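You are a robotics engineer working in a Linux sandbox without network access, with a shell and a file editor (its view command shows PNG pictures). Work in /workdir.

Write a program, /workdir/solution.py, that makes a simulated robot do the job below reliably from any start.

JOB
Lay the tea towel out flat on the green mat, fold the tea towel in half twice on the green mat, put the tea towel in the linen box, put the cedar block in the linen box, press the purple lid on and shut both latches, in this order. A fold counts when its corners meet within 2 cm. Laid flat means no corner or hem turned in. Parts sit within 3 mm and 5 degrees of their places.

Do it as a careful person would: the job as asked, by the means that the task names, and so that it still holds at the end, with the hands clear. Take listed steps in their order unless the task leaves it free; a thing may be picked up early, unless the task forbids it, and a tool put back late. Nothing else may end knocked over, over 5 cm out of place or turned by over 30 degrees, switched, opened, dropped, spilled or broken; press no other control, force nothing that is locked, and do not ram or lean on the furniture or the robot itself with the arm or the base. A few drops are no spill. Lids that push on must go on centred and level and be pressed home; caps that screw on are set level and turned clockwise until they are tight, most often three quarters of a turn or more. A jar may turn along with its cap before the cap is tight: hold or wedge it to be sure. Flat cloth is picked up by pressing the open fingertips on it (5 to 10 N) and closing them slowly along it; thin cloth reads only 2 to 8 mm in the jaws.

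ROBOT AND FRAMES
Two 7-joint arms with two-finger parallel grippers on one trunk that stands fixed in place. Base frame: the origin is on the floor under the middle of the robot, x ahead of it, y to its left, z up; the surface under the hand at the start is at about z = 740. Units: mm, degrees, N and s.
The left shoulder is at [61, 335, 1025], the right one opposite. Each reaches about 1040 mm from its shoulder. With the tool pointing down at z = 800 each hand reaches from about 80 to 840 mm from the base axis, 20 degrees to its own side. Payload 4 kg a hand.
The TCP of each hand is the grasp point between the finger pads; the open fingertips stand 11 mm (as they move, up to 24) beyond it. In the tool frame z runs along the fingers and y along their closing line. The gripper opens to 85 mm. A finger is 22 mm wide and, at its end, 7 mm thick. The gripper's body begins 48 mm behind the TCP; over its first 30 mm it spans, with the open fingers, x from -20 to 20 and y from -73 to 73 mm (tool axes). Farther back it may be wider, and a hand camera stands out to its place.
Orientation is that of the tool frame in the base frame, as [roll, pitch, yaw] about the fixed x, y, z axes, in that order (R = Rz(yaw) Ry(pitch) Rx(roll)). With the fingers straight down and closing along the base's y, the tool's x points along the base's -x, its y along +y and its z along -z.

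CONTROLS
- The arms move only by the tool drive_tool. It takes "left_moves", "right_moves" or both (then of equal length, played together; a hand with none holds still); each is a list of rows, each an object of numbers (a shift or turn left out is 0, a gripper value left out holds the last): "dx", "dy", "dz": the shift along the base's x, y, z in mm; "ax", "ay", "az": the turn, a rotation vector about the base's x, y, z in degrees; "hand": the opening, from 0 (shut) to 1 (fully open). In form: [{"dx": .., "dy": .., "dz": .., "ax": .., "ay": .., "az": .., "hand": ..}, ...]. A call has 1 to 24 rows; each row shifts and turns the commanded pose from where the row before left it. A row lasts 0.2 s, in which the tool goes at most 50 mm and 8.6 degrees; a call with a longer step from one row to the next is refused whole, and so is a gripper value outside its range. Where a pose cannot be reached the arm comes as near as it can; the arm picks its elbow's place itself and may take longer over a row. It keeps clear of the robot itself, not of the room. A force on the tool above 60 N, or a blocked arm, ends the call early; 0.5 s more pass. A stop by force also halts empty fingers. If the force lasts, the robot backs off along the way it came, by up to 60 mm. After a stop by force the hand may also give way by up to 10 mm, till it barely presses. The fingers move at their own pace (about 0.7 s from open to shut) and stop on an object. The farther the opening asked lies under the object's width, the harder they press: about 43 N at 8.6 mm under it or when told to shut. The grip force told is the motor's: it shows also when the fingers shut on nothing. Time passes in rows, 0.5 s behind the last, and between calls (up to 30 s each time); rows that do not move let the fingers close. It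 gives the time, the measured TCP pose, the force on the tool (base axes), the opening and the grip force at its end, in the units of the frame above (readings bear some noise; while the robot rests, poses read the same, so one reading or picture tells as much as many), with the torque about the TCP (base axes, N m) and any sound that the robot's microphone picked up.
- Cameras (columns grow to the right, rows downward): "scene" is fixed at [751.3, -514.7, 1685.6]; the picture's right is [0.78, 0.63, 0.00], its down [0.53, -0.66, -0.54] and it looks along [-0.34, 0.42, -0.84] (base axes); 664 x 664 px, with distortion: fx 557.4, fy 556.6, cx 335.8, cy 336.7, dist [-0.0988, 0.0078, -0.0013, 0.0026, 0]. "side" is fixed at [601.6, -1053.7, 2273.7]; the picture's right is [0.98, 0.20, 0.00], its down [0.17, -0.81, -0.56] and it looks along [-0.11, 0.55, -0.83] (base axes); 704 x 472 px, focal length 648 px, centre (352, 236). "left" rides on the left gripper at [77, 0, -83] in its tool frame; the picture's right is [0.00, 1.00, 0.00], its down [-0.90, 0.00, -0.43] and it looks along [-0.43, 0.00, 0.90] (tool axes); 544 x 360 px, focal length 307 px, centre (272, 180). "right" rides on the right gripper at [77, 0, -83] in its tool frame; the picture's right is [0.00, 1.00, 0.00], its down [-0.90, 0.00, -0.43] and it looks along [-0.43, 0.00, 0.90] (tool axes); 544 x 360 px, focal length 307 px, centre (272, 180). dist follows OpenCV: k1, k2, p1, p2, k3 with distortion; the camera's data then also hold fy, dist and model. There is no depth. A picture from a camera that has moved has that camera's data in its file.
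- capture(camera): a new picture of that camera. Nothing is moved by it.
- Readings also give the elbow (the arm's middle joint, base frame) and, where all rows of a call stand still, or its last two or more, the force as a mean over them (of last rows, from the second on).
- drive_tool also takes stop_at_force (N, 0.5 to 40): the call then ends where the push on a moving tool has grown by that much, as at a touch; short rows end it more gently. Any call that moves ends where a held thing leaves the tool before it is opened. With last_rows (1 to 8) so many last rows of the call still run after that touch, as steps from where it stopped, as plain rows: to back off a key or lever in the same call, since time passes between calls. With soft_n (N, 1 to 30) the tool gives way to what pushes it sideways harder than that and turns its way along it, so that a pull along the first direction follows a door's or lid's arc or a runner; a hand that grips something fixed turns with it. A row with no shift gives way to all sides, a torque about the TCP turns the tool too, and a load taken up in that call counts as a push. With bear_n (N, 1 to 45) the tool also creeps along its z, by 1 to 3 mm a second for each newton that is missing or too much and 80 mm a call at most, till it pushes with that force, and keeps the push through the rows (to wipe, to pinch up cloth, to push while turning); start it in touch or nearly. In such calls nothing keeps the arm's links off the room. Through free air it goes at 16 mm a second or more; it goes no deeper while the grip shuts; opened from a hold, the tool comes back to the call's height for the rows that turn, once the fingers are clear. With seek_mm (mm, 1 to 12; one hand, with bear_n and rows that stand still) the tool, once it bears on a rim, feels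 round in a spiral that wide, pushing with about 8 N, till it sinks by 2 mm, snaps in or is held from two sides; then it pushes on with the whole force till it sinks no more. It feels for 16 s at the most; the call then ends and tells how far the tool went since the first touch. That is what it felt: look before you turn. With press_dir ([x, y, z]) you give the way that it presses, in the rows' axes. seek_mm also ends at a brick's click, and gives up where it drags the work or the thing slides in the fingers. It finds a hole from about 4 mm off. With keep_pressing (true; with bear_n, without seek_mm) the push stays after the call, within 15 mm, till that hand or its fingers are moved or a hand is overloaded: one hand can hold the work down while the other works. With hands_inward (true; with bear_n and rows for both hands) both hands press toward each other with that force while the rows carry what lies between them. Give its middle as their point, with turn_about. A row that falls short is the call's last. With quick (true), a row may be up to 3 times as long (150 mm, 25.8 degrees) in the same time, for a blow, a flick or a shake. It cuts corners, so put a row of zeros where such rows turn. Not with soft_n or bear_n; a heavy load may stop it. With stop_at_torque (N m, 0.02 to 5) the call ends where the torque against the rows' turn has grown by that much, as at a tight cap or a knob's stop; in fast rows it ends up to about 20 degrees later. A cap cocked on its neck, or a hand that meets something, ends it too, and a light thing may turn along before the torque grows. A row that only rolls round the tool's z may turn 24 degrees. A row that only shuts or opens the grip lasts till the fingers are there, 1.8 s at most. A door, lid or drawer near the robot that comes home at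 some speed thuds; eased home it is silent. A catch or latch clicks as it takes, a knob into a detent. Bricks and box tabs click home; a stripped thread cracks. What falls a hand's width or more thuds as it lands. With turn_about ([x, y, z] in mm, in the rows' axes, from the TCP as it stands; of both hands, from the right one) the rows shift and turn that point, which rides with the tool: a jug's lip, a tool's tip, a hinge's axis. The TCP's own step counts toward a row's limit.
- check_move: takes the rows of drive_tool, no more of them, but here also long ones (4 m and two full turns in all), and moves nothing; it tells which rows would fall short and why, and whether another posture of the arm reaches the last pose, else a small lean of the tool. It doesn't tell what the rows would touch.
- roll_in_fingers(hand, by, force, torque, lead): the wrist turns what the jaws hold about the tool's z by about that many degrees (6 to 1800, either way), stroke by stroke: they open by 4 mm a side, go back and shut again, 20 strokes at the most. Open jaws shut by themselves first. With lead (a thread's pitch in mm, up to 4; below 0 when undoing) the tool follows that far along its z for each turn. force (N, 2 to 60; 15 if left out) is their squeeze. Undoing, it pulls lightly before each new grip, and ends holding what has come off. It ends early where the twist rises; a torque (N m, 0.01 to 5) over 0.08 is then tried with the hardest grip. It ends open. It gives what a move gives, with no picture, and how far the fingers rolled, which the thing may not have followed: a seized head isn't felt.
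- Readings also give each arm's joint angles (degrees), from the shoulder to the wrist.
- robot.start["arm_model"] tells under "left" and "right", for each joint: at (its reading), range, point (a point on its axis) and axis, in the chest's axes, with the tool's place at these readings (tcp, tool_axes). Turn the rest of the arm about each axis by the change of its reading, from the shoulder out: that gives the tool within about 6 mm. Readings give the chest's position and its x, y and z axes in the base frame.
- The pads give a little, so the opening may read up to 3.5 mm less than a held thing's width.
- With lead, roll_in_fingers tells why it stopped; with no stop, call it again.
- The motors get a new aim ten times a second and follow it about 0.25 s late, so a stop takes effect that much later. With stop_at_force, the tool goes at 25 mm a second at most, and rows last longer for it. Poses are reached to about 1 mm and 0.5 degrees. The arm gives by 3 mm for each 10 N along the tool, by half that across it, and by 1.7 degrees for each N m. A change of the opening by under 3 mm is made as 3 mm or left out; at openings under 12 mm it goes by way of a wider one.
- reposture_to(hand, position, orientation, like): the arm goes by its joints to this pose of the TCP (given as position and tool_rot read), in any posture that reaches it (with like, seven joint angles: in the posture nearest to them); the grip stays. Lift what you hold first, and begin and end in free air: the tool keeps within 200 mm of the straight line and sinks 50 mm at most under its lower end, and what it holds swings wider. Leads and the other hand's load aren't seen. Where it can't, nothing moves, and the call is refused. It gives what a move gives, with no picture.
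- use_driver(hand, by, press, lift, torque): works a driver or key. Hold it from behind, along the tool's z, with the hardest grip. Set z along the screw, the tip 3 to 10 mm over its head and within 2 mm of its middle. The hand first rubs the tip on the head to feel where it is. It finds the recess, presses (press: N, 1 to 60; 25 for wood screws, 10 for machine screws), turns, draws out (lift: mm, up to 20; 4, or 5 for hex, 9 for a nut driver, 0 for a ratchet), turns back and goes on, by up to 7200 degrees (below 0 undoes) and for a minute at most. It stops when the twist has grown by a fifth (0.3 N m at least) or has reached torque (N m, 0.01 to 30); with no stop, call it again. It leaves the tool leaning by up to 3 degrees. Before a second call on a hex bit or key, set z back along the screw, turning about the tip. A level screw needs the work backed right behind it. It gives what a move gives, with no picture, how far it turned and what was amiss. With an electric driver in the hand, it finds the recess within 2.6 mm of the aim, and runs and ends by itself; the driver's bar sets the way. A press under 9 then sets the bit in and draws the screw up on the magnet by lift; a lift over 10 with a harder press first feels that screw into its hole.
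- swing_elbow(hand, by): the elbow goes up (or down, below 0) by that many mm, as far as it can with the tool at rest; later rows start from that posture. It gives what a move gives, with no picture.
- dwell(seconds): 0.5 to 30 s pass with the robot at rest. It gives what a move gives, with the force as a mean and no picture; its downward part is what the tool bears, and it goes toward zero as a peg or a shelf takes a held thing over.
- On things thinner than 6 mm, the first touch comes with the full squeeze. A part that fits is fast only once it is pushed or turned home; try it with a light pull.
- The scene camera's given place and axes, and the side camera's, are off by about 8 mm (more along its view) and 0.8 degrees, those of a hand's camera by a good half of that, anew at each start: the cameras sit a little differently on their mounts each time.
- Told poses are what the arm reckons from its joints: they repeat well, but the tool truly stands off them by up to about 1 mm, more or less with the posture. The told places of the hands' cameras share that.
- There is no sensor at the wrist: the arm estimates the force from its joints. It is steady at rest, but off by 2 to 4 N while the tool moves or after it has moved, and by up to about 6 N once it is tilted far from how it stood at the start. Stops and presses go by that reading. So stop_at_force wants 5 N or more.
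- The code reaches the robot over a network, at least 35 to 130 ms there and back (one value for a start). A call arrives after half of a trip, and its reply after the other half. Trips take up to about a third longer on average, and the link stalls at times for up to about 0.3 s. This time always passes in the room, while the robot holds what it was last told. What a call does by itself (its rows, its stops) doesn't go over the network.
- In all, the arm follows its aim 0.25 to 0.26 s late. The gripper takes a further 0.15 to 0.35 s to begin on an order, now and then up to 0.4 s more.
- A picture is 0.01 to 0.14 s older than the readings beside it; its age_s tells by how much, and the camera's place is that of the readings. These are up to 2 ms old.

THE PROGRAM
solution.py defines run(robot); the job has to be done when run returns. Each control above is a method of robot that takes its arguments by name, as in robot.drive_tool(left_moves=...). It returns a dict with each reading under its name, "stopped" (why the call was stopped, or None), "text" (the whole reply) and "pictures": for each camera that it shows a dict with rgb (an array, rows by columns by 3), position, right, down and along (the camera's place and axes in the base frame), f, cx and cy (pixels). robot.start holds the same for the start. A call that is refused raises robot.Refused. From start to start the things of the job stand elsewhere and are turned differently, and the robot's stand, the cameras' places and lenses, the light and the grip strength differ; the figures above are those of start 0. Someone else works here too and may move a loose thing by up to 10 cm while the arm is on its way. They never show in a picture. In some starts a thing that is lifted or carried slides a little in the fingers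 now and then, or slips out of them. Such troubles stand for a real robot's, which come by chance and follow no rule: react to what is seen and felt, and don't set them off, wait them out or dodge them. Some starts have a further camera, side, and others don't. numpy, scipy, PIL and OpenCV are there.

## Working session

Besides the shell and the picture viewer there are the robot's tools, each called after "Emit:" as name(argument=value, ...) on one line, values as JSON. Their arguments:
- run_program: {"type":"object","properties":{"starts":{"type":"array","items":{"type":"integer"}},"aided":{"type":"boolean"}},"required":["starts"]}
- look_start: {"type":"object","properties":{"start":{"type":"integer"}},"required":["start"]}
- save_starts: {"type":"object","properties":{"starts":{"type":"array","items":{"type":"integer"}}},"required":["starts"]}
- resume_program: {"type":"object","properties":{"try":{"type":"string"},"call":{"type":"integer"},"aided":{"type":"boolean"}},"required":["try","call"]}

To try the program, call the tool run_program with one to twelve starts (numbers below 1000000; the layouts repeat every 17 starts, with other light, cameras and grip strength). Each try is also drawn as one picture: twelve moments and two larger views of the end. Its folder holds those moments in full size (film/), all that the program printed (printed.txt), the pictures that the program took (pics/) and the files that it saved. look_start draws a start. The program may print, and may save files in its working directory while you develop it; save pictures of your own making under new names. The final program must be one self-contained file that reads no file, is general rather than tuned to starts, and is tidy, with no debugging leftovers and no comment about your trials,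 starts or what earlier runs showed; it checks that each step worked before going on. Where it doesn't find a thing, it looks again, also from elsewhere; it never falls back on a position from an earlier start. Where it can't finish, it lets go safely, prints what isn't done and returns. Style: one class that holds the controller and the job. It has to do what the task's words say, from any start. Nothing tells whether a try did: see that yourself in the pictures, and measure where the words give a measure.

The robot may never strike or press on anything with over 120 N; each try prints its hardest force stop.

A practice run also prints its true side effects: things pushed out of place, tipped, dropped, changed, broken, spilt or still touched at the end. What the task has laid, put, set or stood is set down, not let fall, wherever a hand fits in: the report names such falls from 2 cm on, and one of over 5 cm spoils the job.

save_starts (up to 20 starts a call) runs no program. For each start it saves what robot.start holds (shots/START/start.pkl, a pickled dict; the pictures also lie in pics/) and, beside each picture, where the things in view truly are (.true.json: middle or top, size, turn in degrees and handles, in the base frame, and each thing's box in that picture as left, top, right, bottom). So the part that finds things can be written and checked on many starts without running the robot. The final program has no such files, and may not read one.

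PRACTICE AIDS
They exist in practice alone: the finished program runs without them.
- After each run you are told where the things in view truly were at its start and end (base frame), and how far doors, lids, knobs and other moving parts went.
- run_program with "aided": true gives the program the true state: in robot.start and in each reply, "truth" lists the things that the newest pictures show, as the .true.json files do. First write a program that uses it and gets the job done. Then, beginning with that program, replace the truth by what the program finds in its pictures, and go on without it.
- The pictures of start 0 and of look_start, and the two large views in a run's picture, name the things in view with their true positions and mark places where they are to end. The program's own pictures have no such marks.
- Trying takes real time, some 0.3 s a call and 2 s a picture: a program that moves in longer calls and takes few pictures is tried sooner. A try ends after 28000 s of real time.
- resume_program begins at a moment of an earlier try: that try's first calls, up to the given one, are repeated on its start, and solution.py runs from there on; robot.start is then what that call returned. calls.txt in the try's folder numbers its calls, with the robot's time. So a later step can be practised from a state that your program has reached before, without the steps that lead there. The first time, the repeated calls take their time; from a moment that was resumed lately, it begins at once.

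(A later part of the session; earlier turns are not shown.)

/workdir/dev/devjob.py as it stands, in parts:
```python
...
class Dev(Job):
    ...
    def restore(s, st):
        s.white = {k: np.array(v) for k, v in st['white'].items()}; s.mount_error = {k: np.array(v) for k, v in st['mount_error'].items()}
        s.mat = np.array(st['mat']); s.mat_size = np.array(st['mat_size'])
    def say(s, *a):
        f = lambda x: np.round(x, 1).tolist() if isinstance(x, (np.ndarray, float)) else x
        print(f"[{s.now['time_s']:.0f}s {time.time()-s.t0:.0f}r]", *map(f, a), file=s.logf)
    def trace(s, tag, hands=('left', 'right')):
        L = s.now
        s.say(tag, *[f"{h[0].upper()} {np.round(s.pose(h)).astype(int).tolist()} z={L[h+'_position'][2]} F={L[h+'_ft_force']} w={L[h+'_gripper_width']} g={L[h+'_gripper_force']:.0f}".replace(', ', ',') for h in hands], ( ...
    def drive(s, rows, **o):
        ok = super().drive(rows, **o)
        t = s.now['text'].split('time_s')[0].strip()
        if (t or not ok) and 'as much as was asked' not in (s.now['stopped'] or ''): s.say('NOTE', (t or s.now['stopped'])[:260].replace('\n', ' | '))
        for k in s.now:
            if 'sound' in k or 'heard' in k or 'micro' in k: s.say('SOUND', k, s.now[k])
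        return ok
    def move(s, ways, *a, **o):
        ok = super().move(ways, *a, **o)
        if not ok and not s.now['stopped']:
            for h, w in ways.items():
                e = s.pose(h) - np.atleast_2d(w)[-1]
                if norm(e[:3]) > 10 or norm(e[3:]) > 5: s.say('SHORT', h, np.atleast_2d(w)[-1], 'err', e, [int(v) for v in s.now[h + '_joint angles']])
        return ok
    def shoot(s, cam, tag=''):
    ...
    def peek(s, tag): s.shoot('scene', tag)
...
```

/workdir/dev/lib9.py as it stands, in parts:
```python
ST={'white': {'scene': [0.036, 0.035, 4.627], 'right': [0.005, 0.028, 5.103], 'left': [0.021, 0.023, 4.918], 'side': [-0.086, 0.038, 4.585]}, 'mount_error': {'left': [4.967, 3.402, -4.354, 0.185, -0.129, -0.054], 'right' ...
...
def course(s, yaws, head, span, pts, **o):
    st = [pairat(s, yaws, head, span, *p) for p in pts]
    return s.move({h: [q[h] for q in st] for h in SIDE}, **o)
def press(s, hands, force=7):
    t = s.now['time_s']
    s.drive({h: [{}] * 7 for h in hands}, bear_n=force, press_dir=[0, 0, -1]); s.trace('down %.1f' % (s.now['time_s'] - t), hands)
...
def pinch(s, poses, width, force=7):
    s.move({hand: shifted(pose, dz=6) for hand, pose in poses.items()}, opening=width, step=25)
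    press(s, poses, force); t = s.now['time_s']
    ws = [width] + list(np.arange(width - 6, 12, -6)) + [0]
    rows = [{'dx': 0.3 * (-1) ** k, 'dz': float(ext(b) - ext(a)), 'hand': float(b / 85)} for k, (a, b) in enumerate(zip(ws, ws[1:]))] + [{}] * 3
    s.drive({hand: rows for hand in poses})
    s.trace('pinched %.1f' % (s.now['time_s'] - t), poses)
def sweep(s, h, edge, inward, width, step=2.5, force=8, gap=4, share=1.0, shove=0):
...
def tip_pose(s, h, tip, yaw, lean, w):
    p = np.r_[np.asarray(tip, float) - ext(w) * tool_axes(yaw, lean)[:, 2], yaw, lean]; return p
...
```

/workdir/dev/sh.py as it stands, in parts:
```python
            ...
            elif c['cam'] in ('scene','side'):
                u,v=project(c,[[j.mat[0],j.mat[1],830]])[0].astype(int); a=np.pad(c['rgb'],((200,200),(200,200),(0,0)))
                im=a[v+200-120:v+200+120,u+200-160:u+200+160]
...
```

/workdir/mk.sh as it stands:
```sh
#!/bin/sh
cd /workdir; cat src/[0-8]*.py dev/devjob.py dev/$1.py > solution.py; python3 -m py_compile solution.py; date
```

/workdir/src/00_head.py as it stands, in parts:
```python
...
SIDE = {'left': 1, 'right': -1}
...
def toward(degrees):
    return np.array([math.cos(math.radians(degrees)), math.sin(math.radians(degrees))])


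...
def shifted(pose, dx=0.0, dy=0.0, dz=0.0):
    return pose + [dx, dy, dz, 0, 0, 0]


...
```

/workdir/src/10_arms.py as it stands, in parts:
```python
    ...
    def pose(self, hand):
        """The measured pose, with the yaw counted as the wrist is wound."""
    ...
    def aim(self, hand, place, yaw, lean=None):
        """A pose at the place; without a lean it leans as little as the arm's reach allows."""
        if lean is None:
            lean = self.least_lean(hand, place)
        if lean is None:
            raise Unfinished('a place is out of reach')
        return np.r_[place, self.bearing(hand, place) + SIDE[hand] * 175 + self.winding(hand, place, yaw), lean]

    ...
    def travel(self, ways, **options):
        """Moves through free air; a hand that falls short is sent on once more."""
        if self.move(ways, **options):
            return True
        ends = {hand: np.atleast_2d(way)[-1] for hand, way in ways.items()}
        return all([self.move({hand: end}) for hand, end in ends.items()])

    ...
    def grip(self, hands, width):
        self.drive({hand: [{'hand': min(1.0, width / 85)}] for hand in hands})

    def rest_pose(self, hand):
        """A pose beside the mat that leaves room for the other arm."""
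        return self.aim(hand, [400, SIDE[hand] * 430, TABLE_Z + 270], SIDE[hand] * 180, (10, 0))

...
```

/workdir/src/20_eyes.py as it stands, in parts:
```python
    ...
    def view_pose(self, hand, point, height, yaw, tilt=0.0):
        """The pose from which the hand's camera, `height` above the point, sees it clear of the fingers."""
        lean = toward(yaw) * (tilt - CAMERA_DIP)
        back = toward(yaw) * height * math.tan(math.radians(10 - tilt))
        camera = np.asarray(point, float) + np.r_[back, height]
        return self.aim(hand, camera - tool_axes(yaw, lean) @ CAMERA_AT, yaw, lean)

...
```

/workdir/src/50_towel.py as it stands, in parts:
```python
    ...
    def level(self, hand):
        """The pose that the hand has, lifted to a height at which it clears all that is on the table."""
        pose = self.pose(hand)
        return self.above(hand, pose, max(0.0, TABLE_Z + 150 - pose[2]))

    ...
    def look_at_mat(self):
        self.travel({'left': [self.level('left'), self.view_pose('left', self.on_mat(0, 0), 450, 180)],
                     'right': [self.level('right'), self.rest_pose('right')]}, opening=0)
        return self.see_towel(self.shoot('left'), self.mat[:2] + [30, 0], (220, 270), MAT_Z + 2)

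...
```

View /workdir/v/a.png

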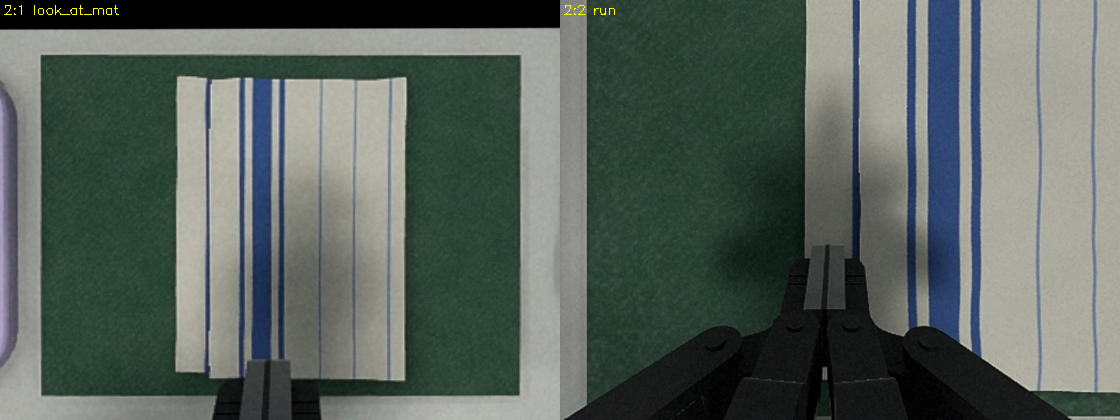

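```bash
cd /workdir && cat dev/lib9.py - > dev/e25.py <<'EOF'
def run(robot):
    s = Dev(robot); s.restore(ST)
    try:
        x = 439
        R = s.aim('right', [x, -128 + 9, 768], -270, (0, 0))
        L = s.aim('left', [x, 65.5 - 3, 766], 270, (0, 0))
        s.travel({'right': [s.level('right'), shifted(R, dz=100)], 'left': [s.level('left'), shifted(L, dy=20, dz=70)]}, opening=44)
        s.shoot('right')
        pinch(s, {'right': R}, 44); s.shoot('left')
        s.move({'right': shifted(R, dy=-24, dz=9)}, step=8, settle=1); s.trace('back'); s.shoot('left'); s.shoot('right')
        pinch(s, {'left': L}, 44); s.shoot('left')
        s.move({'right': shifted(R, dy=-8, dz=25), 'left': shifted(L, dz=25)}, step=8, settle=1); s.trace('forth'); s.shoot('left')
        yaws = {h: s.pose(h)[3] for h in SIDE}; y = (s.pose('left')[1] + s.pose('right')[1]) / 2 - 30
        span = s.span(); y += 40
        course(s, yaws, 90, span, [(-10, y - 20, 60), (-30, y, 130), (-130, y, 160)], step=30); s.trace('up'); s.peek('drape')
        course(s, yaws, 90, span, [(-110, y, 135), (-40, y, 98), (30, y, 55), (85, y, 22), (110, y, 12)], step=25); s.trace('laid')
        s.grip(SIDE, 24)
        s.move({h: [shifted(s.pose(h), 6, 0, 10), shifted(s.pose(h), 15, 0, 60)] for h in SIDE}, step=15)
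        s.look_at_mat()
    except Exception:
        import traceback; s.say(traceback.format_exc())
EOF
./mk.sh e25
```

```text
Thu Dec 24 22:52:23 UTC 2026
```

Emit:
resume_program(try="013_start2", call=117, aided=true)

```text
start 2: the program ran to its end; ended at 319 s after 22 calls; force stops 0; side effects: none; picture: runs/025_start2/film.png
truly, at the start (base frame, mm): tea towel middle [727.0, -22.0, 760.0], its own corners [[772.0, 93.0, 742.0], [671.0, -14.0, 742.0], [683.0, -144.0, 741.0], [844.0, 28.0, 741.0]], 24% lying open; green mat top [440.0, 30.0, 743.0], turned -90.0 degrees; linen box top [475.0, -318.0, 744.0], turned -180.0 degrees; cedar block middle [697.0, 237.0, 749.0], turned -26.0 degrees; linen box lid middle [440.0, 388.0, 749.0], turned -180.0 degrees; linen box middle [475.0, -318.0, 775.0], turned -180.0 degrees; linen box right latch middle [312.0, -318.0, 784.0], turned to 118.0 degrees (shut 0.0, open 120.0); linen box left latch middle [639.0, -318.0, 784.0], turned to 118.0 degrees (shut 0.0, open 120.0); tennis ball middle [699.0, -259.0, 778.0], turned 104.0 degrees
truly, at the end (base frame, mm): tea towel middle [452.0, -57.0, 757.0], its own corners [[352.0, -53.0, 746.0], [335.0, -55.0, 744.0], [438.0, -30.0, 744.0], [435.0, -25.0, 745.0]], 25% lying open; green mat top [440.0, 30.0, 743.0], turned -90.0 degrees; linen box top [474.0, -332.0, 744.0], turned 174.0 degrees; cedar block middle [697.0, 237.0, 749.0], turned -26.0 degrees; linen box lid middle [440.0, 388.0, 749.0], turned -180.0 degrees; linen box right latch middle [312.0, -316.0, 784.0], turned to 118.2 degrees (shut 0.0, open 120.0); linen box middle [474.0, -332.0, 775.0], turned 174.0 degrees; linen box left latch middle [637.0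, -348.0, 784.0], turned to 118.3 degrees (shut 0.0, open 120.0); tennis ball middle [699.0, -259.0, 778.0], turned 104.0 degrees; ball dish middle [699.0, -259.0, 755.0], turned -76.0 degrees
truly, parts that move: linen box right latch turns from 0 (shut) to 120 (open) degrees: 118 at the start, 118 to 118.2 on the way, 118.2 at the end; linen box left latch turns from 0 (shut) to 120 (open) degrees: 118 at the start, 118 to 118.3 on the way, 118.3 at the end
```

```bash
cd /workdir; cut -c1-220 runs/025*/log.txt; python3 dev/sh.py 025 all 360 4
```

```text
[285s 9r] cap 1 right run [[295,71,747],[304,67,744],[578,64,744],[572,71,744]] 0.5 758.0
[289s 19r] down 2.0 R [439,-119,767,-270,0,0] z=767.1 F=[-1.7,-0.8,7.1] w=44.4 g=0 
[293s 41r] pinched 4.3 R [439,-118,770,-270,0,0] z=769.5 F=[-2.1,0.1,7.3] w=7.1 g=24 
[293s 42r] cap 2 left run [[294,55,748],[302,56,744],[578,61,744],[571,66,745]] 0.5 762.0
[295s 51r] back L [439,82,836,270,0,0] z=836.2 F=[-0.6,-0.1,1.2] w=44.4 g=0 R [439,-144,774,-270,0,0] z=773.9 F=[-2.3,-1.7,-2.9] w=6.9 g=22 
[295s 53r] cap 3 left run [[290,23,749],[298,26,744],[571,40,744],[564,43,745]] 0.5 764.0
[295s 54r] cap 4 right run [[290,23,749],[298,26,744],[571,40,744],[564,43,745]] 0.5 764.0
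[298s 72r] down 2.0 L [439,63,765,270,0,0] z=765.2 F=[-2.7,1.8,7.3] w=44.8 g=2 
[304s 99r] pinched 5.4 L [438,62,767,270,0,0] z=767.3 F=[-2.9,-0.5,7.1] w=0.0 g=28 
[304s 100r] cap 5 left run [[290,23,749],[298,26,744],[571,40,744],[564,43,745]] 0.5 764.0
[306s 113r] forth L [439,63,788,270,0,0] z=788.2 F=[-2.2,-0.7,0.1] w=0.0 g=28 R [439,-127,794,-270,0,0] z=793.8 F=[-0.7,-0.2,-1.1] w=2.8 g=9 
[306s 115r] cap 6 left run [[290,23,749],[298,26,744],[571,40,744],[564,43,745]] 0.5 783.0
[308s 129r] up L [311,104,927,270,0,0] z=927.1 F=[-0.7,0.0,0.6] w=0.0 g=27 R [311,-86,927,-270,0,0] z=926.8 F=[-0.4,0.2,-0.8] w=2.8 g=9 
[308s 131r] cap 7 scene drape [[288,3,747],[299,7,744],[430,-33,744],[419,-26,746]] 0.2 916.0
[312s 160r] laid L [551,104,779,270,0,0] z=778.6 F=[-1.2,0.4,0.9] w=0.0 g=27 R [550,-86,778,-270,0,0] z=778.4 F=[-1.7,-0.3,1.4] w=3.2 g=11 
[319s 184r] cap 8 left look_at_mat [[352,-53,746],[335,-55,744],[438,-30,744],[435,-25,745]] 0.2 786.0
```

View /workdir/v/a.png

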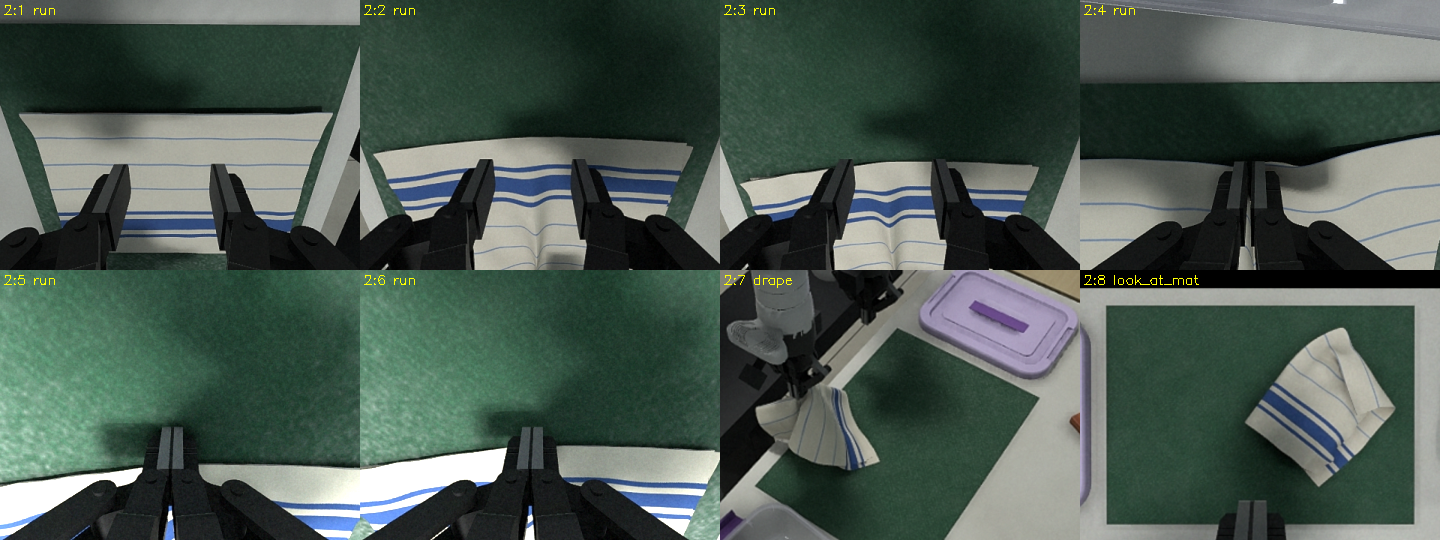

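```bash
cd /workdir && tail -n 18 runs/022*/calls.txt | tr '\n' ';'; cat dev/lib9.py - > dev/e26.py <<'EOF'
def run(robot):
    s = Dev(robot); s.restore(ST)
    try:
        yl, yr = s.pose('left')[1] + 50, s.pose('right')[1] + 52
        def st(x, z, roll, out=0):
            return {'left': tip_pose(s, 'left', [440 + x, yl, 743 + z], 180, (roll, -out), 0), 'right': tip_pose(s, 'right', [440 + x, yr, 743 + z], -270, (0, 0), 0)}
        def go(pts, **o):
            q = [st(*p) for p in pts]; return s.move({h: [k[h] for k in q] for h in SIDE}, **o)
        go([(10, 60, 0), (40, 130, 10), (130, 165, 40)], step=25); s.trace('up'); s.peek('drape'); s.shoot('right')
        go([(115, 135, 40), (40, 105, 40)], step=25); s.peek('mid')
        go([(-30, 70, 40), (-90, 35, 38), (-115, 15, 35)], step=25); s.trace('laid'); s.peek('laid')
        s.grip(SIDE, 24)
        s.move({h: [shifted(s.pose(h), -6, 0, 10), shifted(s.pose(h), -15, 0, 60)] for h in SIDE}, step=15)
        s.look_at_mat()
    except Exception:
        import traceback; s.say(traceback.format_exc())
EOF
./mk.sh e26
```

```text
117 280.4 s capture;118 284.4 s drive_tool;119 286.4 s drive_tool;120 289.3 s drive_tool;121 293.3 s drive_tool;122 294.7 s drive_tool;123 296.7 s drive_tool;124 300.8 s drive_tool;125 302.7 s drive_tool;126 304.7 s drive_tool;127 305.9 s drive_tool;128 306.0 s capture;129 309.6 s drive_tool;130 309.7 s capture;131 311.9 s drive_tool;132 313.5 s drive_tool;133 317.2 s drive_tool;134 317.3 s capture;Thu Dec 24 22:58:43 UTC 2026
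```

Emit:
resume_program(try="022_start2", call=124, aided=true)

```text
start 2: the program ran to its end; ended at 321 s after 11 calls; force stops 0; side effects: none; picture: runs/026_start2/film.png
truly, at the start (base frame, mm): tea towel middle [727.0, -22.0, 760.0], its own corners [[772.0, 93.0, 742.0], [671.0, -14.0, 742.0], [683.0, -144.0, 741.0], [844.0, 28.0, 741.0]], 24% lying open; green mat top [440.0, 30.0, 743.0], turned -90.0 degrees; linen box top [475.0, -318.0, 744.0], turned -180.0 degrees; cedar block middle [697.0, 237.0, 749.0], turned -26.0 degrees; linen box lid middle [440.0, 388.0, 749.0], turned -180.0 degrees; linen box middle [475.0, -318.0, 775.0], turned -180.0 degrees; linen box right latch middle [312.0, -318.0, 784.0], turned to 118.0 degrees (shut 0.0, open 120.0); linen box left latch middle [639.0, -318.0, 784.0], turned to 118.0 degrees (shut 0.0, open 120.0); tennis ball middle [699.0, -259.0, 778.0], turned 104.0 degrees
truly, at the end (base frame, mm): tea towel middle [363.0, 19.0, 755.0], its own corners [[383.0, 119.0, 744.0], [382.0, 112.0, 746.0], [365.0, 124.0, 750.0], [392.0, 116.0, 744.0]], 22% lying open; green mat top [440.0, 30.0, 743.0], turned -90.0 degrees; linen box top [474.0, -332.0, 744.0], turned 174.0 degrees; cedar block middle [697.0, 237.0, 749.0], turned -26.0 degrees; linen box lid middle [440.0, 388.0, 749.0], turned -180.0 degrees; linen box middle [474.0, -332.0, 775.0], turned 174.0 degrees; linen box right latch middle [312.0, -316.0, 784.0], turned to 118.2 degrees (shut 0.0, open 120.0); linen box left latch middle [637.0, -348.0, 784.0], turned to 118.3 degrees (shut 0.0, open 120.0); tennis ball middle [699.0, -259.0, 778.0], turned 104.0 degrees; ball dish middle [699.0, -259.0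, 755.0], turned -76.0 degrees
truly, parts that move: linen box right latch turns from 0 (shut) to 120 (open) degrees: 118 at the start, 118 to 118.2 on the way, 118.2 at the end; linen box left latch turns from 0 (shut) to 120 (open) degrees: 118 at the start, 118 to 118.3 on the way, 118.3 at the end
```

```bash
cd /workdir; cut -c1-220 runs/026*/log.txt; python3 dev/sh.py 026 all 420 3
```

```text
[305s 18r] up L [554,73,922,180,40,0] z=921.6 F=[-0.7,-0.7,-0.3] w=4.8 g=34 R [569,-63,929,-270,0,0] z=929.2 F=[-0.3,0.1,-0.3] w=2.4 g=11 
[305s 20r] cap 1 scene drape [[526,101,793],[529,96,788],[589,127,836],[594,127,849]] 0.1 933.0
[305s 21r] cap 2 right run [[527,101,793],[529,96,788],[587,127,837],[594,127,849]] 0.1 933.0
[307s 33r] cap 3 scene mid [[453,107,744],[479,104,744],[493,129,782],[499,130,795]] 0.2 878.0
[314s 64r] laid L [311,74,778,180,35,0] z=778.1 F=[0.6,-0.5,3.3] w=4.8 g=34 R [324,-62,781,-270,0,0] z=781.3 F=[-0.4,0.0,0.9] w=2.4 g=11 
[314s 66r] cap 4 scene laid [[383,119,744],[381,112,746],[364,124,747],[392,116,744]] 0.2 798.0
[321s 81r] cap 5 left look_at_mat [[383,119,744],[382,112,746],[365,124,750],[392,116,744]] 0.2 799.0
```

View /workdir/v/a.png

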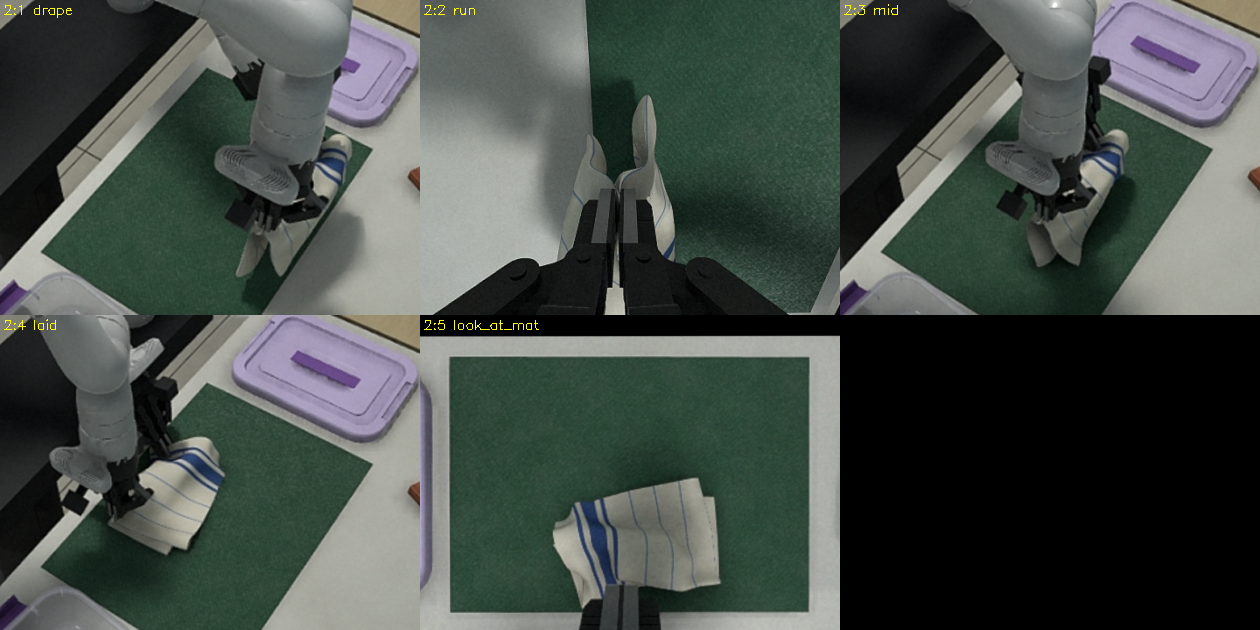

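```bash
cd /workdir && cat dev/lib9.py - > dev/e27.py <<'EOF'
def run(robot):
    s = Dev(robot); s.restore(ST)
    try:
        x = 439
        R = s.aim('right', [x, -128 + 10, 768], -270, (0, 0))
        L = s.aim('left', [x, 70 - 17, 768], 270, (0, 0))
        s.travel({'left': [s.level('left'), shifted(L, dz=100), shifted(L, dz=6)]}, opening=44)
        press(s, ['left'], 5)
        s.drive({'left': [{'dy': -6}] * 7}); s.shoot('left')
        s.drive({'left': [{'dz': 10}] * 2 + [{'dy': 20, 'dz': 10}] * 2}); s.shoot('left')
        L = tip_pose(s, 'left', [x, 64, 745], 270, (0, 8), 44)
        pinch(s, {'left': L}, 44); s.shoot('left')
        s.move({'left': tip_pose(s, 'left', [x, 64, 760], 270, (0, 0), 0)}, step=8); s.shoot('left')
        s.travel({'right': [s.level('right'), shifted(R, dz=100)]}, opening=44)
        pinch(s, {'right': R}, 44)
        yaws = {h: s.pose(h)[3] for h in SIDE}; y = (s.pose('left')[1] + s.pose('right')[1]) / 2 - 30
        span = s.span(); y += 40
        course(s, yaws, 90, span, [(-10, y - 20, 60)], step=15); s.trace('up')
        course(s, yaws, 90, span, [(-30, y, 130), (-130, y, 160)], step=30); s.trace('up'); s.peek('drape')
        course(s, yaws, 90, span, [(-110, y, 135), (-40, y, 98), (30, y, 55), (85, y, 22), (110, y, 12)], step=25); s.trace('laid')
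        s.grip(SIDE, 24)
        s.move({h: [shifted(s.pose(h), 6, 0, 10), shifted(s.pose(h), 15, 0, 60)] for h in SIDE}, step=15)
        s.look_at_mat()
    except Exception:
        import traceback; s.say(traceback.format_exc())
EOF
./mk.sh e27
```

```text
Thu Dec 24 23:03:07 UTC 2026
```

Emit:
resume_program(try="013_start2", call=117, aided=true)

```text
start 2: the program ran to its end; ended at 335 s after 24 calls; force stops 0; side effects: none; picture: runs/027_start2/film.png
truly, at the start (base frame, mm): tea towel middle [727.0, -22.0, 760.0], its own corners [[772.0, 93.0, 742.0], [671.0, -14.0, 742.0], [683.0, -144.0, 741.0], [844.0, 28.0, 741.0]], 24% lying open; green mat top [440.0, 30.0, 743.0], turned -90.0 degrees; linen box top [475.0, -318.0, 744.0], turned -180.0 degrees; cedar block middle [697.0, 237.0, 749.0], turned -26.0 degrees; linen box lid middle [440.0, 388.0, 749.0], turned -180.0 degrees; linen box middle [475.0, -318.0, 775.0], turned -180.0 degrees; linen box right latch middle [312.0, -318.0, 784.0], turned to 118.0 degrees (shut 0.0, open 120.0); linen box left latch middle [639.0, -318.0, 784.0], turned to 118.0 degrees (shut 0.0, open 120.0); tennis ball middle [699.0, -259.0, 778.0], turned 104.0 degrees
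truly, at the end (base frame, mm): tea towel middle [496.0, 7.0, 749.0], its own corners [[423.0, 94.0, 748.0], [430.0, 104.0, 744.0], [435.0, 106.0, 744.0], [449.0, 101.0, 744.0]], 26% lying open; green mat top [440.0, 30.0, 743.0], turned -90.0 degrees; linen box top [474.0, -332.0, 744.0], turned 174.0 degrees; cedar block middle [697.0, 237.0, 749.0], turned -26.0 degrees; linen box lid middle [440.0, 388.0, 749.0], turned -180.0 degrees; linen box right latch middle [312.0, -316.0, 784.0], turned to 118.2 degrees (shut 0.0, open 120.0); linen box middle [474.0, -332.0, 775.0], turned 174.0 degrees; linen box left latch middle [637.0, -348.0, 784.0], turned to 118.3 degrees (shut 0.0, open 120.0); tennis ball middle [699.0, -259.0, 778.0], turned 104.0 degrees; ball dish middle [699.0, -259.0, 755.0], turned -76.0 degrees
truly, parts that move: linen box right latch turns from 0 (shut) to 120 (open) degrees: 118 at the start, 118 to 118.2 on the way, 118.2 at the end; linen box left latch turns from 0 (shut) to 120 (open) degrees: 118 at the start, 118 to 118.3 on the way, 118.3 at the end
```

```bash
cd /workdir; cut -c1-220 runs/027*/log.txt; python3 dev/sh.py 027 all 420 3
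```

```text
[287s 10r] down 2.0 L [439,53,768,270,0,0] z=767.9 F=[-2.3,1.5,5.2] w=44.4 g=0 
[289s 18r] cap 1 left run [[312,68,747],[305,67,744],[578,64,744],[560,58,746]] 0.5 761.0
[291s 24r] cap 2 left run [[311,67,749],[304,67,744],[578,64,744],[560,60,746]] 0.5 765.0
[294s 35r] down 2.0 L [439,60,768,270,0,8] z=767.8 F=[-2.3,2.1,6.7] w=44.8 g=1 
[303s 59r] pinched 8.6 L [440,59,770,270,0,8] z=770.0 F=[-0.4,0.1,5.2] w=2.8 g=5 
[303s 60r] cap 3 left run [[324,75,747],[325,75,744],[559,72,744],[550,69,746]] 0.5 774.0
[304s 66r] cap 4 left run [[321,75,747],[323,76,744],[557,74,744],[548,72,746]] 0.5 782.0
[312s 89r] down 2.0 R [439,-118,767,-270,0,0] z=767.2 F=[-1.3,-1.0,7.8] w=44.0 g=1 
[320s 123r] pinched 8.3 R [440,-117,769,-270,0,0] z=769.4 F=[-1.2,-0.5,6.0] w=4.3 g=5 
[322s 134r] up L [430,86,827,270,0,0] z=826.8 F=[-0.2,-0.2,1.2] w=2.8 g=4 R [430,-98,824,-270,0,0] z=824.0 F=[-0.4,-0.3,-1.0] w=2.0 g=33 
[324s 148r] up L [311,106,927,270,0,0] z=927.1 F=[0.2,-1.2,0.8] w=2.8 g=5 R [310,-76,928,-270,0,0] z=927.7 F=[0.3,-0.8,-0.3] w=2.0 g=33 
[324s 150r] cap 5 scene drape [[313,91,782],[316,95,781],[341,103,785],[338,93,798]] 0.1 923.0
[328s 177r] laid L [552,106,779,270,0,0] z=779.0 F=[-1.1,0.0,0.9] w=2.8 g=5 R [551,-76,779,-270,0,0] z=779.1 F=[-1.6,0.3,1.8] w=2.0 g=33 
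[335s 199r] cap 6 left look_at_mat [[423,94,748],[430,104,744],[435,106,744],[449,101,744]] 0.3 772.0
```

View /workdir/v/a.png

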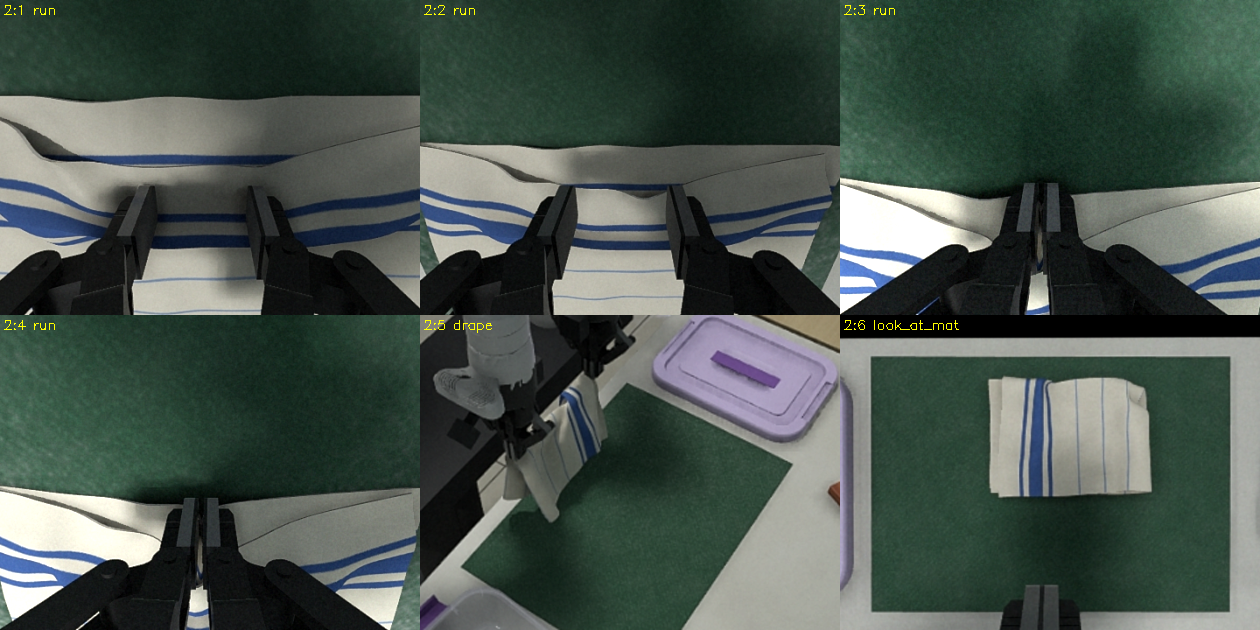

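```bash
cd /workdir
tail -n 2 runs/027*/calls.txt; cat dev/lib9.py - > dev/e28.py <<'EOF'
def run(robot):
    s = Dev(robot); s.restore(ST)
    try:
        edge = np.array([497, -94.])
        s.travel({'left': s.rest_pose('left')})
        s.travel({'right': s.aim('right', [497, -70, 900], -180, (0, 0))})
        sweep(s, 'right', edge, np.array([0, 1.]), 60, step=5, gap=8); s.shoot('right')
        p = s.pose('right'); p[4:] = 0; yaw = p[3] + 90
        s.say(p, yaw)
        s.move({'right': [shifted(p, 0, 20, 80), shifted(p, 0, 60, 250)]}, step=25); s.trace('up', ['right']); s.peek('up')
        B = np.array([474, -332.]); u = toward(-6)
        way = [np.r_[B + u * a, 744 + 24 + z, yaw - 6, u * l] for a, z, l in ((-170, 250, 0), (-150, 205, 0), (-90, 160, 0), (-20, 90, 0), (35, 35, 0), (55, 10, 0))]
        s.move({'right': way[:2]}, step=30); s.peek('over')
        s.move({'right': way[2:]}, step=20); s.peek('in'); s.trace('in', ['right'])
        s.grip(['right'], 36)
        s.move({'right': [shifted(s.pose('right'), *(u * 10), 20), shifted(s.pose('right'), *(u * 10), 110)]}, step=20)
        s.travel({'right': s.view_pose('right', np.r_[B, 744], 330, -180)}, opening=0); s.shoot('right')
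    except Exception:
        import traceback; s.say(traceback.format_exc())
EOF
./mk.sh e28
```

```text
140 334.9 s drive_tool
141 335.1 s capture
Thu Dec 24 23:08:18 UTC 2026
```

Emit:
resume_program(try="027_start2", call=141, aided=true)

```text
start 2: the program ran to its end; ended at 366 s after 16 calls; force stops 0; side effects: none; picture: runs/028_start2/film.png
truly, at the start (base frame, mm): tea towel middle [727.0, -22.0, 760.0], its own corners [[772.0, 93.0, 742.0], [671.0, -14.0, 742.0], [683.0, -144.0, 741.0], [844.0, 28.0, 741.0]], 24% lying open; green mat top [440.0, 30.0, 743.0], turned -90.0 degrees; linen box top [475.0, -318.0, 744.0], turned -180.0 degrees; cedar block middle [697.0, 237.0, 749.0], turned -26.0 degrees; linen box lid middle [440.0, 388.0, 749.0], turned -180.0 degrees; linen box middle [475.0, -318.0, 775.0], turned -180.0 degrees; linen box right latch middle [312.0, -318.0, 784.0], turned to 118.0 degrees (shut 0.0, open 120.0); linen box left latch middle [639.0, -318.0, 784.0], turned to 118.0 degrees (shut 0.0, open 120.0); tennis ball middle [699.0, -259.0, 778.0], turned 104.0 degrees
truly, at the end (base frame, mm): tea towel middle [468.0, -325.0, 750.0], its own corners [[374.0, -392.0, 749.0], [362.0, -372.0, 746.0], [362.0, -371.0, 744.0], [363.0, -348.0, 745.0]], 26% lying open; green mat top [440.0, 30.0, 743.0], turned -90.0 degrees; linen box top [474.0, -332.0, 744.0], turned 174.0 degrees; cedar block middle [697.0, 237.0, 749.0], turned -26.0 degrees; linen box lid middle [440.0, 388.0, 749.0], turned -180.0 degrees; linen box right latch middle [312.0, -316.0, 784.0], turned to 118.4 degrees (shut 0.0, open 120.0); linen box middle [474.0, -332.0, 775.0], turned 174.0 degrees; linen box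 left latch middle [637.0, -348.0, 784.0], turned to 118.4 degrees (shut 0.0, open 120.0); tennis ball middle [699.0, -259.0, 778.0], turned 104.0 degrees; ball dish middle [699.0, -259.0, 755.0], turned -76.0 degrees; pawn middle [445.0, 777.0, 760.0], turned -83.0 degrees; die middle [502.0, 777.0, 751.0], turned -85.0 degrees
truly, parts that move: linen box right latch turns from 0 (shut) to 120 (open) degrees: 118 at the start, 118 to 118.4 on the way, 118.4 at the end; linen box left latch turns from 0 (shut) to 120 (open) degrees: 118 at the start, 118 to 118.4 on the way, 118.4 at the end
```

```bash
cd /workdir; cut -c1-220 runs/028*/log.txt; sed -i 's/u,v=project(c,\[\[j.mat\[0\],j.mat\[1\],830\]\])/u,v=project(c,[[j.mat[0],j.mat[1]-(250 if c["tag"] in ("over","in","box") else 0),830]])/' dev/sh.py; python3 dev/sh.py 028 all 420 3
```

```text
[345s 24r] down 2.0 R [497,-74,764,-180,0,4] z=764.4 F=[-2.2,-1.4,8.4] w=61.2 g=2 
[348s 38r] swept 2.4 R [499,-48,769,-180,0,14] z=769.3 F=[-0.3,-4.3,5.0] w=4.3 g=34 
[348s 39r] cap 1 right run [[428,103,749],[430,111,744],[436,112,744],[449,107,744]] 0.2 779.0
[348s 39r] [498.6, -48.3, 769.3, -180.5, 0.0, 0.0] -90.5
[351s 61r] up R [498,12,1015,-180,0,0] z=1014.8 F=[0.1,-0.3,-1.1] w=4.1 g=33 
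[351s 63r] cap 2 scene up [[430,21,843],[456,18,821],[459,10,817],[485,7,812]] 0.1 1026.0
[355s 93r] cap 3 scene over [[303,-384,801],[301,-352,782],[303,-351,781],[305,-330,781]] 0.1 983.0
[359s 125r] cap 4 scene in [[376,-392,750],[363,-372,746],[364,-371,744],[365,-348,745]] 0.2 792.0
[359s 125r] in R [530,-338,780,-96,0,0] z=779.5 F=[-0.1,-0.7,2.0] w=4.1 g=34 
[366s 155r] cap 5 right run [[374,-392,749],[362,-372,746],[362,-371,744],[363,-348,745]] 0.3 776.0
```

View /workdir/v/a.png

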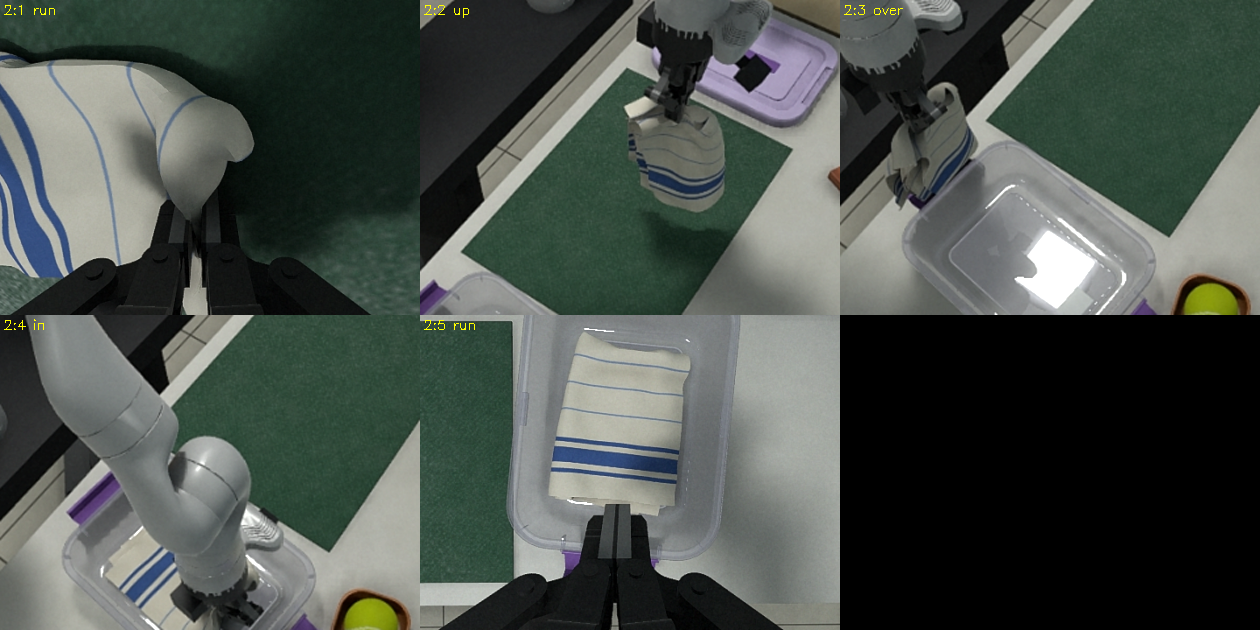

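```bash
cd /workdir && cat dev/lib9.py - > dev/e29.py <<'EOF'
def run(robot):
    s = Dev(robot); s.restore(ST)
    try:
        edge = np.array([573, 6.])
        s.travel({'left': s.rest_pose('left')})
        s.travel({'right': s.aim('right', [540, 0, 900], -90, (0, 0))})
        sweep(s, 'right', edge, np.array([-1, 0.]), 60, step=5, gap=6); s.shoot('right')
        p = s.pose('right'); p[4:] = 0; yaw = p[3] + (90 if p[3] < -200 else -90)
        d = 1 if p[3] < -200 else -1
        s.say(p, yaw)
        s.move({'right': [shifted(p, -20, 0, 80), shifted(p, -60, 0, 190)]}, step=25); s.trace('up', ['right']); s.peek('up')
        B = np.array([474, -332.]); u = toward(84) * d
        way = [np.r_[B + u * a, 744 + 24 + z, yaw - 6, u * l] for a, z, l in ((-170, 190, 0), (-140, 150, 0), (-80, 115, 0), (-30, 70, 0), (15, 25, 0), (28, 10, 0))]
        s.move({'right': way[:2]}, step=30); s.peek('over')
        s.move({'right': way[2:]}, step=20); s.peek('in'); s.trace('in', ['right'])
        s.grip(['right'], 36)
        s.move({'right': [shifted(s.pose('right'), *(u * 10), 20), shifted(s.pose('right'), *(u * 10), 110)]}, step=20)
        s.travel({'right': s.view_pose('right', np.r_[B, 744], 330, -180)}, opening=0); s.shoot('right')
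    except Exception:
        import traceback; s.say(traceback.format_exc())
EOF
./mk.sh e29
```

```text
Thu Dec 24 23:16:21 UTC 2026
```

Emit:
resume_program(try="027_start2", call=141, aided=true)

```text
start 2: the program ran to its end; ended at 364 s after 16 calls; force stops 0; side effects: none; picture: runs/029_start2/film.png
truly, at the start (base frame, mm): tea towel middle [727.0, -22.0, 760.0], its own corners [[772.0, 93.0, 742.0], [671.0, -14.0, 742.0], [683.0, -144.0, 741.0], [844.0, 28.0, 741.0]], 24% lying open; green mat top [440.0, 30.0, 743.0], turned -90.0 degrees; linen box top [475.0, -318.0, 744.0], turned -180.0 degrees; cedar block middle [697.0, 237.0, 749.0], turned -26.0 degrees; linen box lid middle [440.0, 388.0, 749.0], turned -180.0 degrees; linen box middle [475.0, -318.0, 775.0], turned -180.0 degrees; linen box right latch middle [312.0, -318.0, 784.0], turned to 118.0 degrees (shut 0.0, open 120.0); linen box left latch middle [639.0, -318.0, 784.0], turned to 118.0 degrees (shut 0.0, open 120.0); tennis ball middle [699.0, -259.0, 778.0], turned 104.0 degrees
truly, at the end (base frame, mm): tea towel middle [477.0, -319.0, 751.0], its own corners [[559.0, -272.0, 756.0], [573.0, -256.0, 754.0], [578.0, -261.0, 745.0], [584.0, -297.0, 746.0]], 25% lying open; green mat top [440.0, 30.0, 743.0], turned -90.0 degrees; linen box top [474.0, -332.0, 744.0], turned 174.0 degrees; cedar block middle [697.0, 237.0, 749.0], turned -26.0 degrees; linen box lid middle [440.0, 388.0, 749.0], turned -180.0 degrees; linen box right latch middle [312.0, -316.0, 784.0], turned to 118.4 degrees (shut 0.0, open 120.0); linen box middle [474.0, -332.0, 775.0], turned 174.0 degrees; linen box left latch middle [637.0, -348.0, 784.0],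 turned to 118.4 degrees (shut 0.0, open 120.0); tennis ball middle [699.0, -259.0, 778.0], turned 104.0 degrees; ball dish middle [699.0, -259.0, 755.0], turned -76.0 degrees; pawn middle [445.0, 777.0, 760.0], turned -83.0 degrees; die middle [502.0, 777.0, 751.0], turned -85.0 degrees
truly, parts that move: linen box right latch turns from 0 (shut) to 120 (open) degrees: 118 at the start, 118 to 118.4 on the way, 118.4 at the end; linen box left latch turns from 0 (shut) to 120 (open) degrees: 118 at the start, 118 to 118.4 on the way, 118.4 at the end
```

```bash
cd /workdir; cut -c1-220 runs/029*/log.txt; python3 dev/sh.py 029 all 420 3
```

```text
[345s 25r] down 1.9 R [552,6,764,-90,-4,0] z=764.1 F=[0.1,-1.6,7.8] w=61.6 g=3 
[347s 42r] swept 2.4 R [528,7,771,-90,-13,1] z=770.8 F=[3.2,0.5,8.9] w=7.1 g=21 
[347s 43r] cap 1 right run [[423,103,748],[425,109,744],[431,110,744],[447,104,744]] 0.2 778.0
[347s 43r] [528.3, 7.0, 770.8, -90.2, 0.0, 0.0] -180.2
[350s 63r] up R [463,6,954,-90,-1,0] z=954.4 F=[-0.6,0.6,-0.9] w=4.1 g=34 
[350s 66r] cap 2 scene up [[441,72,823],[474,71,796],[488,75,800],[486,91,829]] 0.1 955.0
[354s 91r] cap 3 scene over [[543,-142,788],[556,-200,760],[565,-209,763],[580,-199,793]] 0.1 918.0
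[357s 123r] cap 4 scene in [[558,-268,758],[572,-255,760],[576,-258,752],[584,-293,745]] 0.2 794.0
[357s 123r] in R [473,-359,782,-186,0,0] z=782.1 F=[0.2,1.0,9.1] w=4.1 g=34 
[364s 152r] cap 5 right run [[559,-272,756],[573,-256,754],[578,-261,745],[584,-297,746]] 0.2 790.0
```

View /workdir/v/a.png

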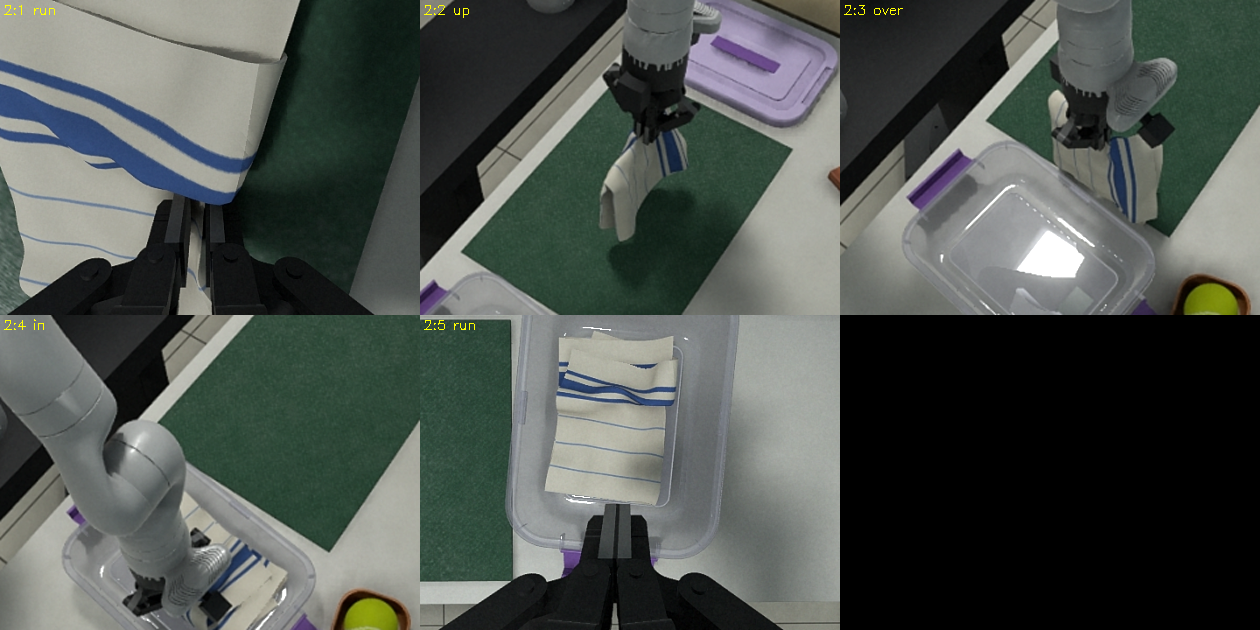

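```bash
cd /workdir && cat dev/lib9.py - > dev/e30.py <<'EOF'
def run(robot):
    s = Dev(robot); s.restore(ST)
    try:
        P = {'left': tip_pose(s, 'left', [556, 104, 751], 90, (0, 0), 0), 'right': tip_pose(s, 'right', [556, -78, 751], -270, (0, 0), 0)}
        s.travel({h: [shifted(p, dz=110)] for h, p in P.items()}, opening=44); s.shoot('left'); s.shoot('right')
        s.move(P, step=20); s.grip(SIDE, 0); s.trace('shut')
        span = s.span()
        def st(x, y, z, turn, lean):
            u = toward(90 + turn)
            return {h: tip_pose(s, h, np.r_[np.array([x, y]) + k * u * span / 2, 744 + z], P[h][3] + turn, toward(-70) * lean * (k > 0), 0) for h, k in SIDE.items()}
        def go(pts, **o):
            q = [st(*p) for p in pts]; return s.move({h: [k[h] for k in q] for h in SIDE}, **o)
        go([(535, 13, 60, 0, 0), (490, 13, 170, 0, 0)], step=25); s.trace('up'); s.peek('up')
        B = np.array([474, -332.]); u = toward(-96)
        go([(*(B + u * -230), 200, 84, 0), (*(B + u * -140), 175, 84, 0)], step=30); s.trace('over'); s.peek('over')
        go([(*(B + u * a), z, 84, l) for a, z, l in ((-80, 140, 5), (-20, 85, 10), (30, 35, 13), (48, 10, 14))], step=20); s.trace('in'); s.peek('in')
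        s.grip(SIDE, 24)
        s.move({h: [shifted(s.pose(h), *(u * 4), 10), shifted(s.pose(h), *(u * 4), 110)] for h in SIDE}, step=20)
        s.travel({'left': s.rest_pose('left')})
        s.travel({'right': s.view_pose('right', np.r_[B, 744], 330, -180)}, opening=0); s.shoot('right')
    except Exception:
        import traceback; s.say(traceback.format_exc())
EOF
./mk.sh e30
```

```text
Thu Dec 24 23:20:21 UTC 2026
```

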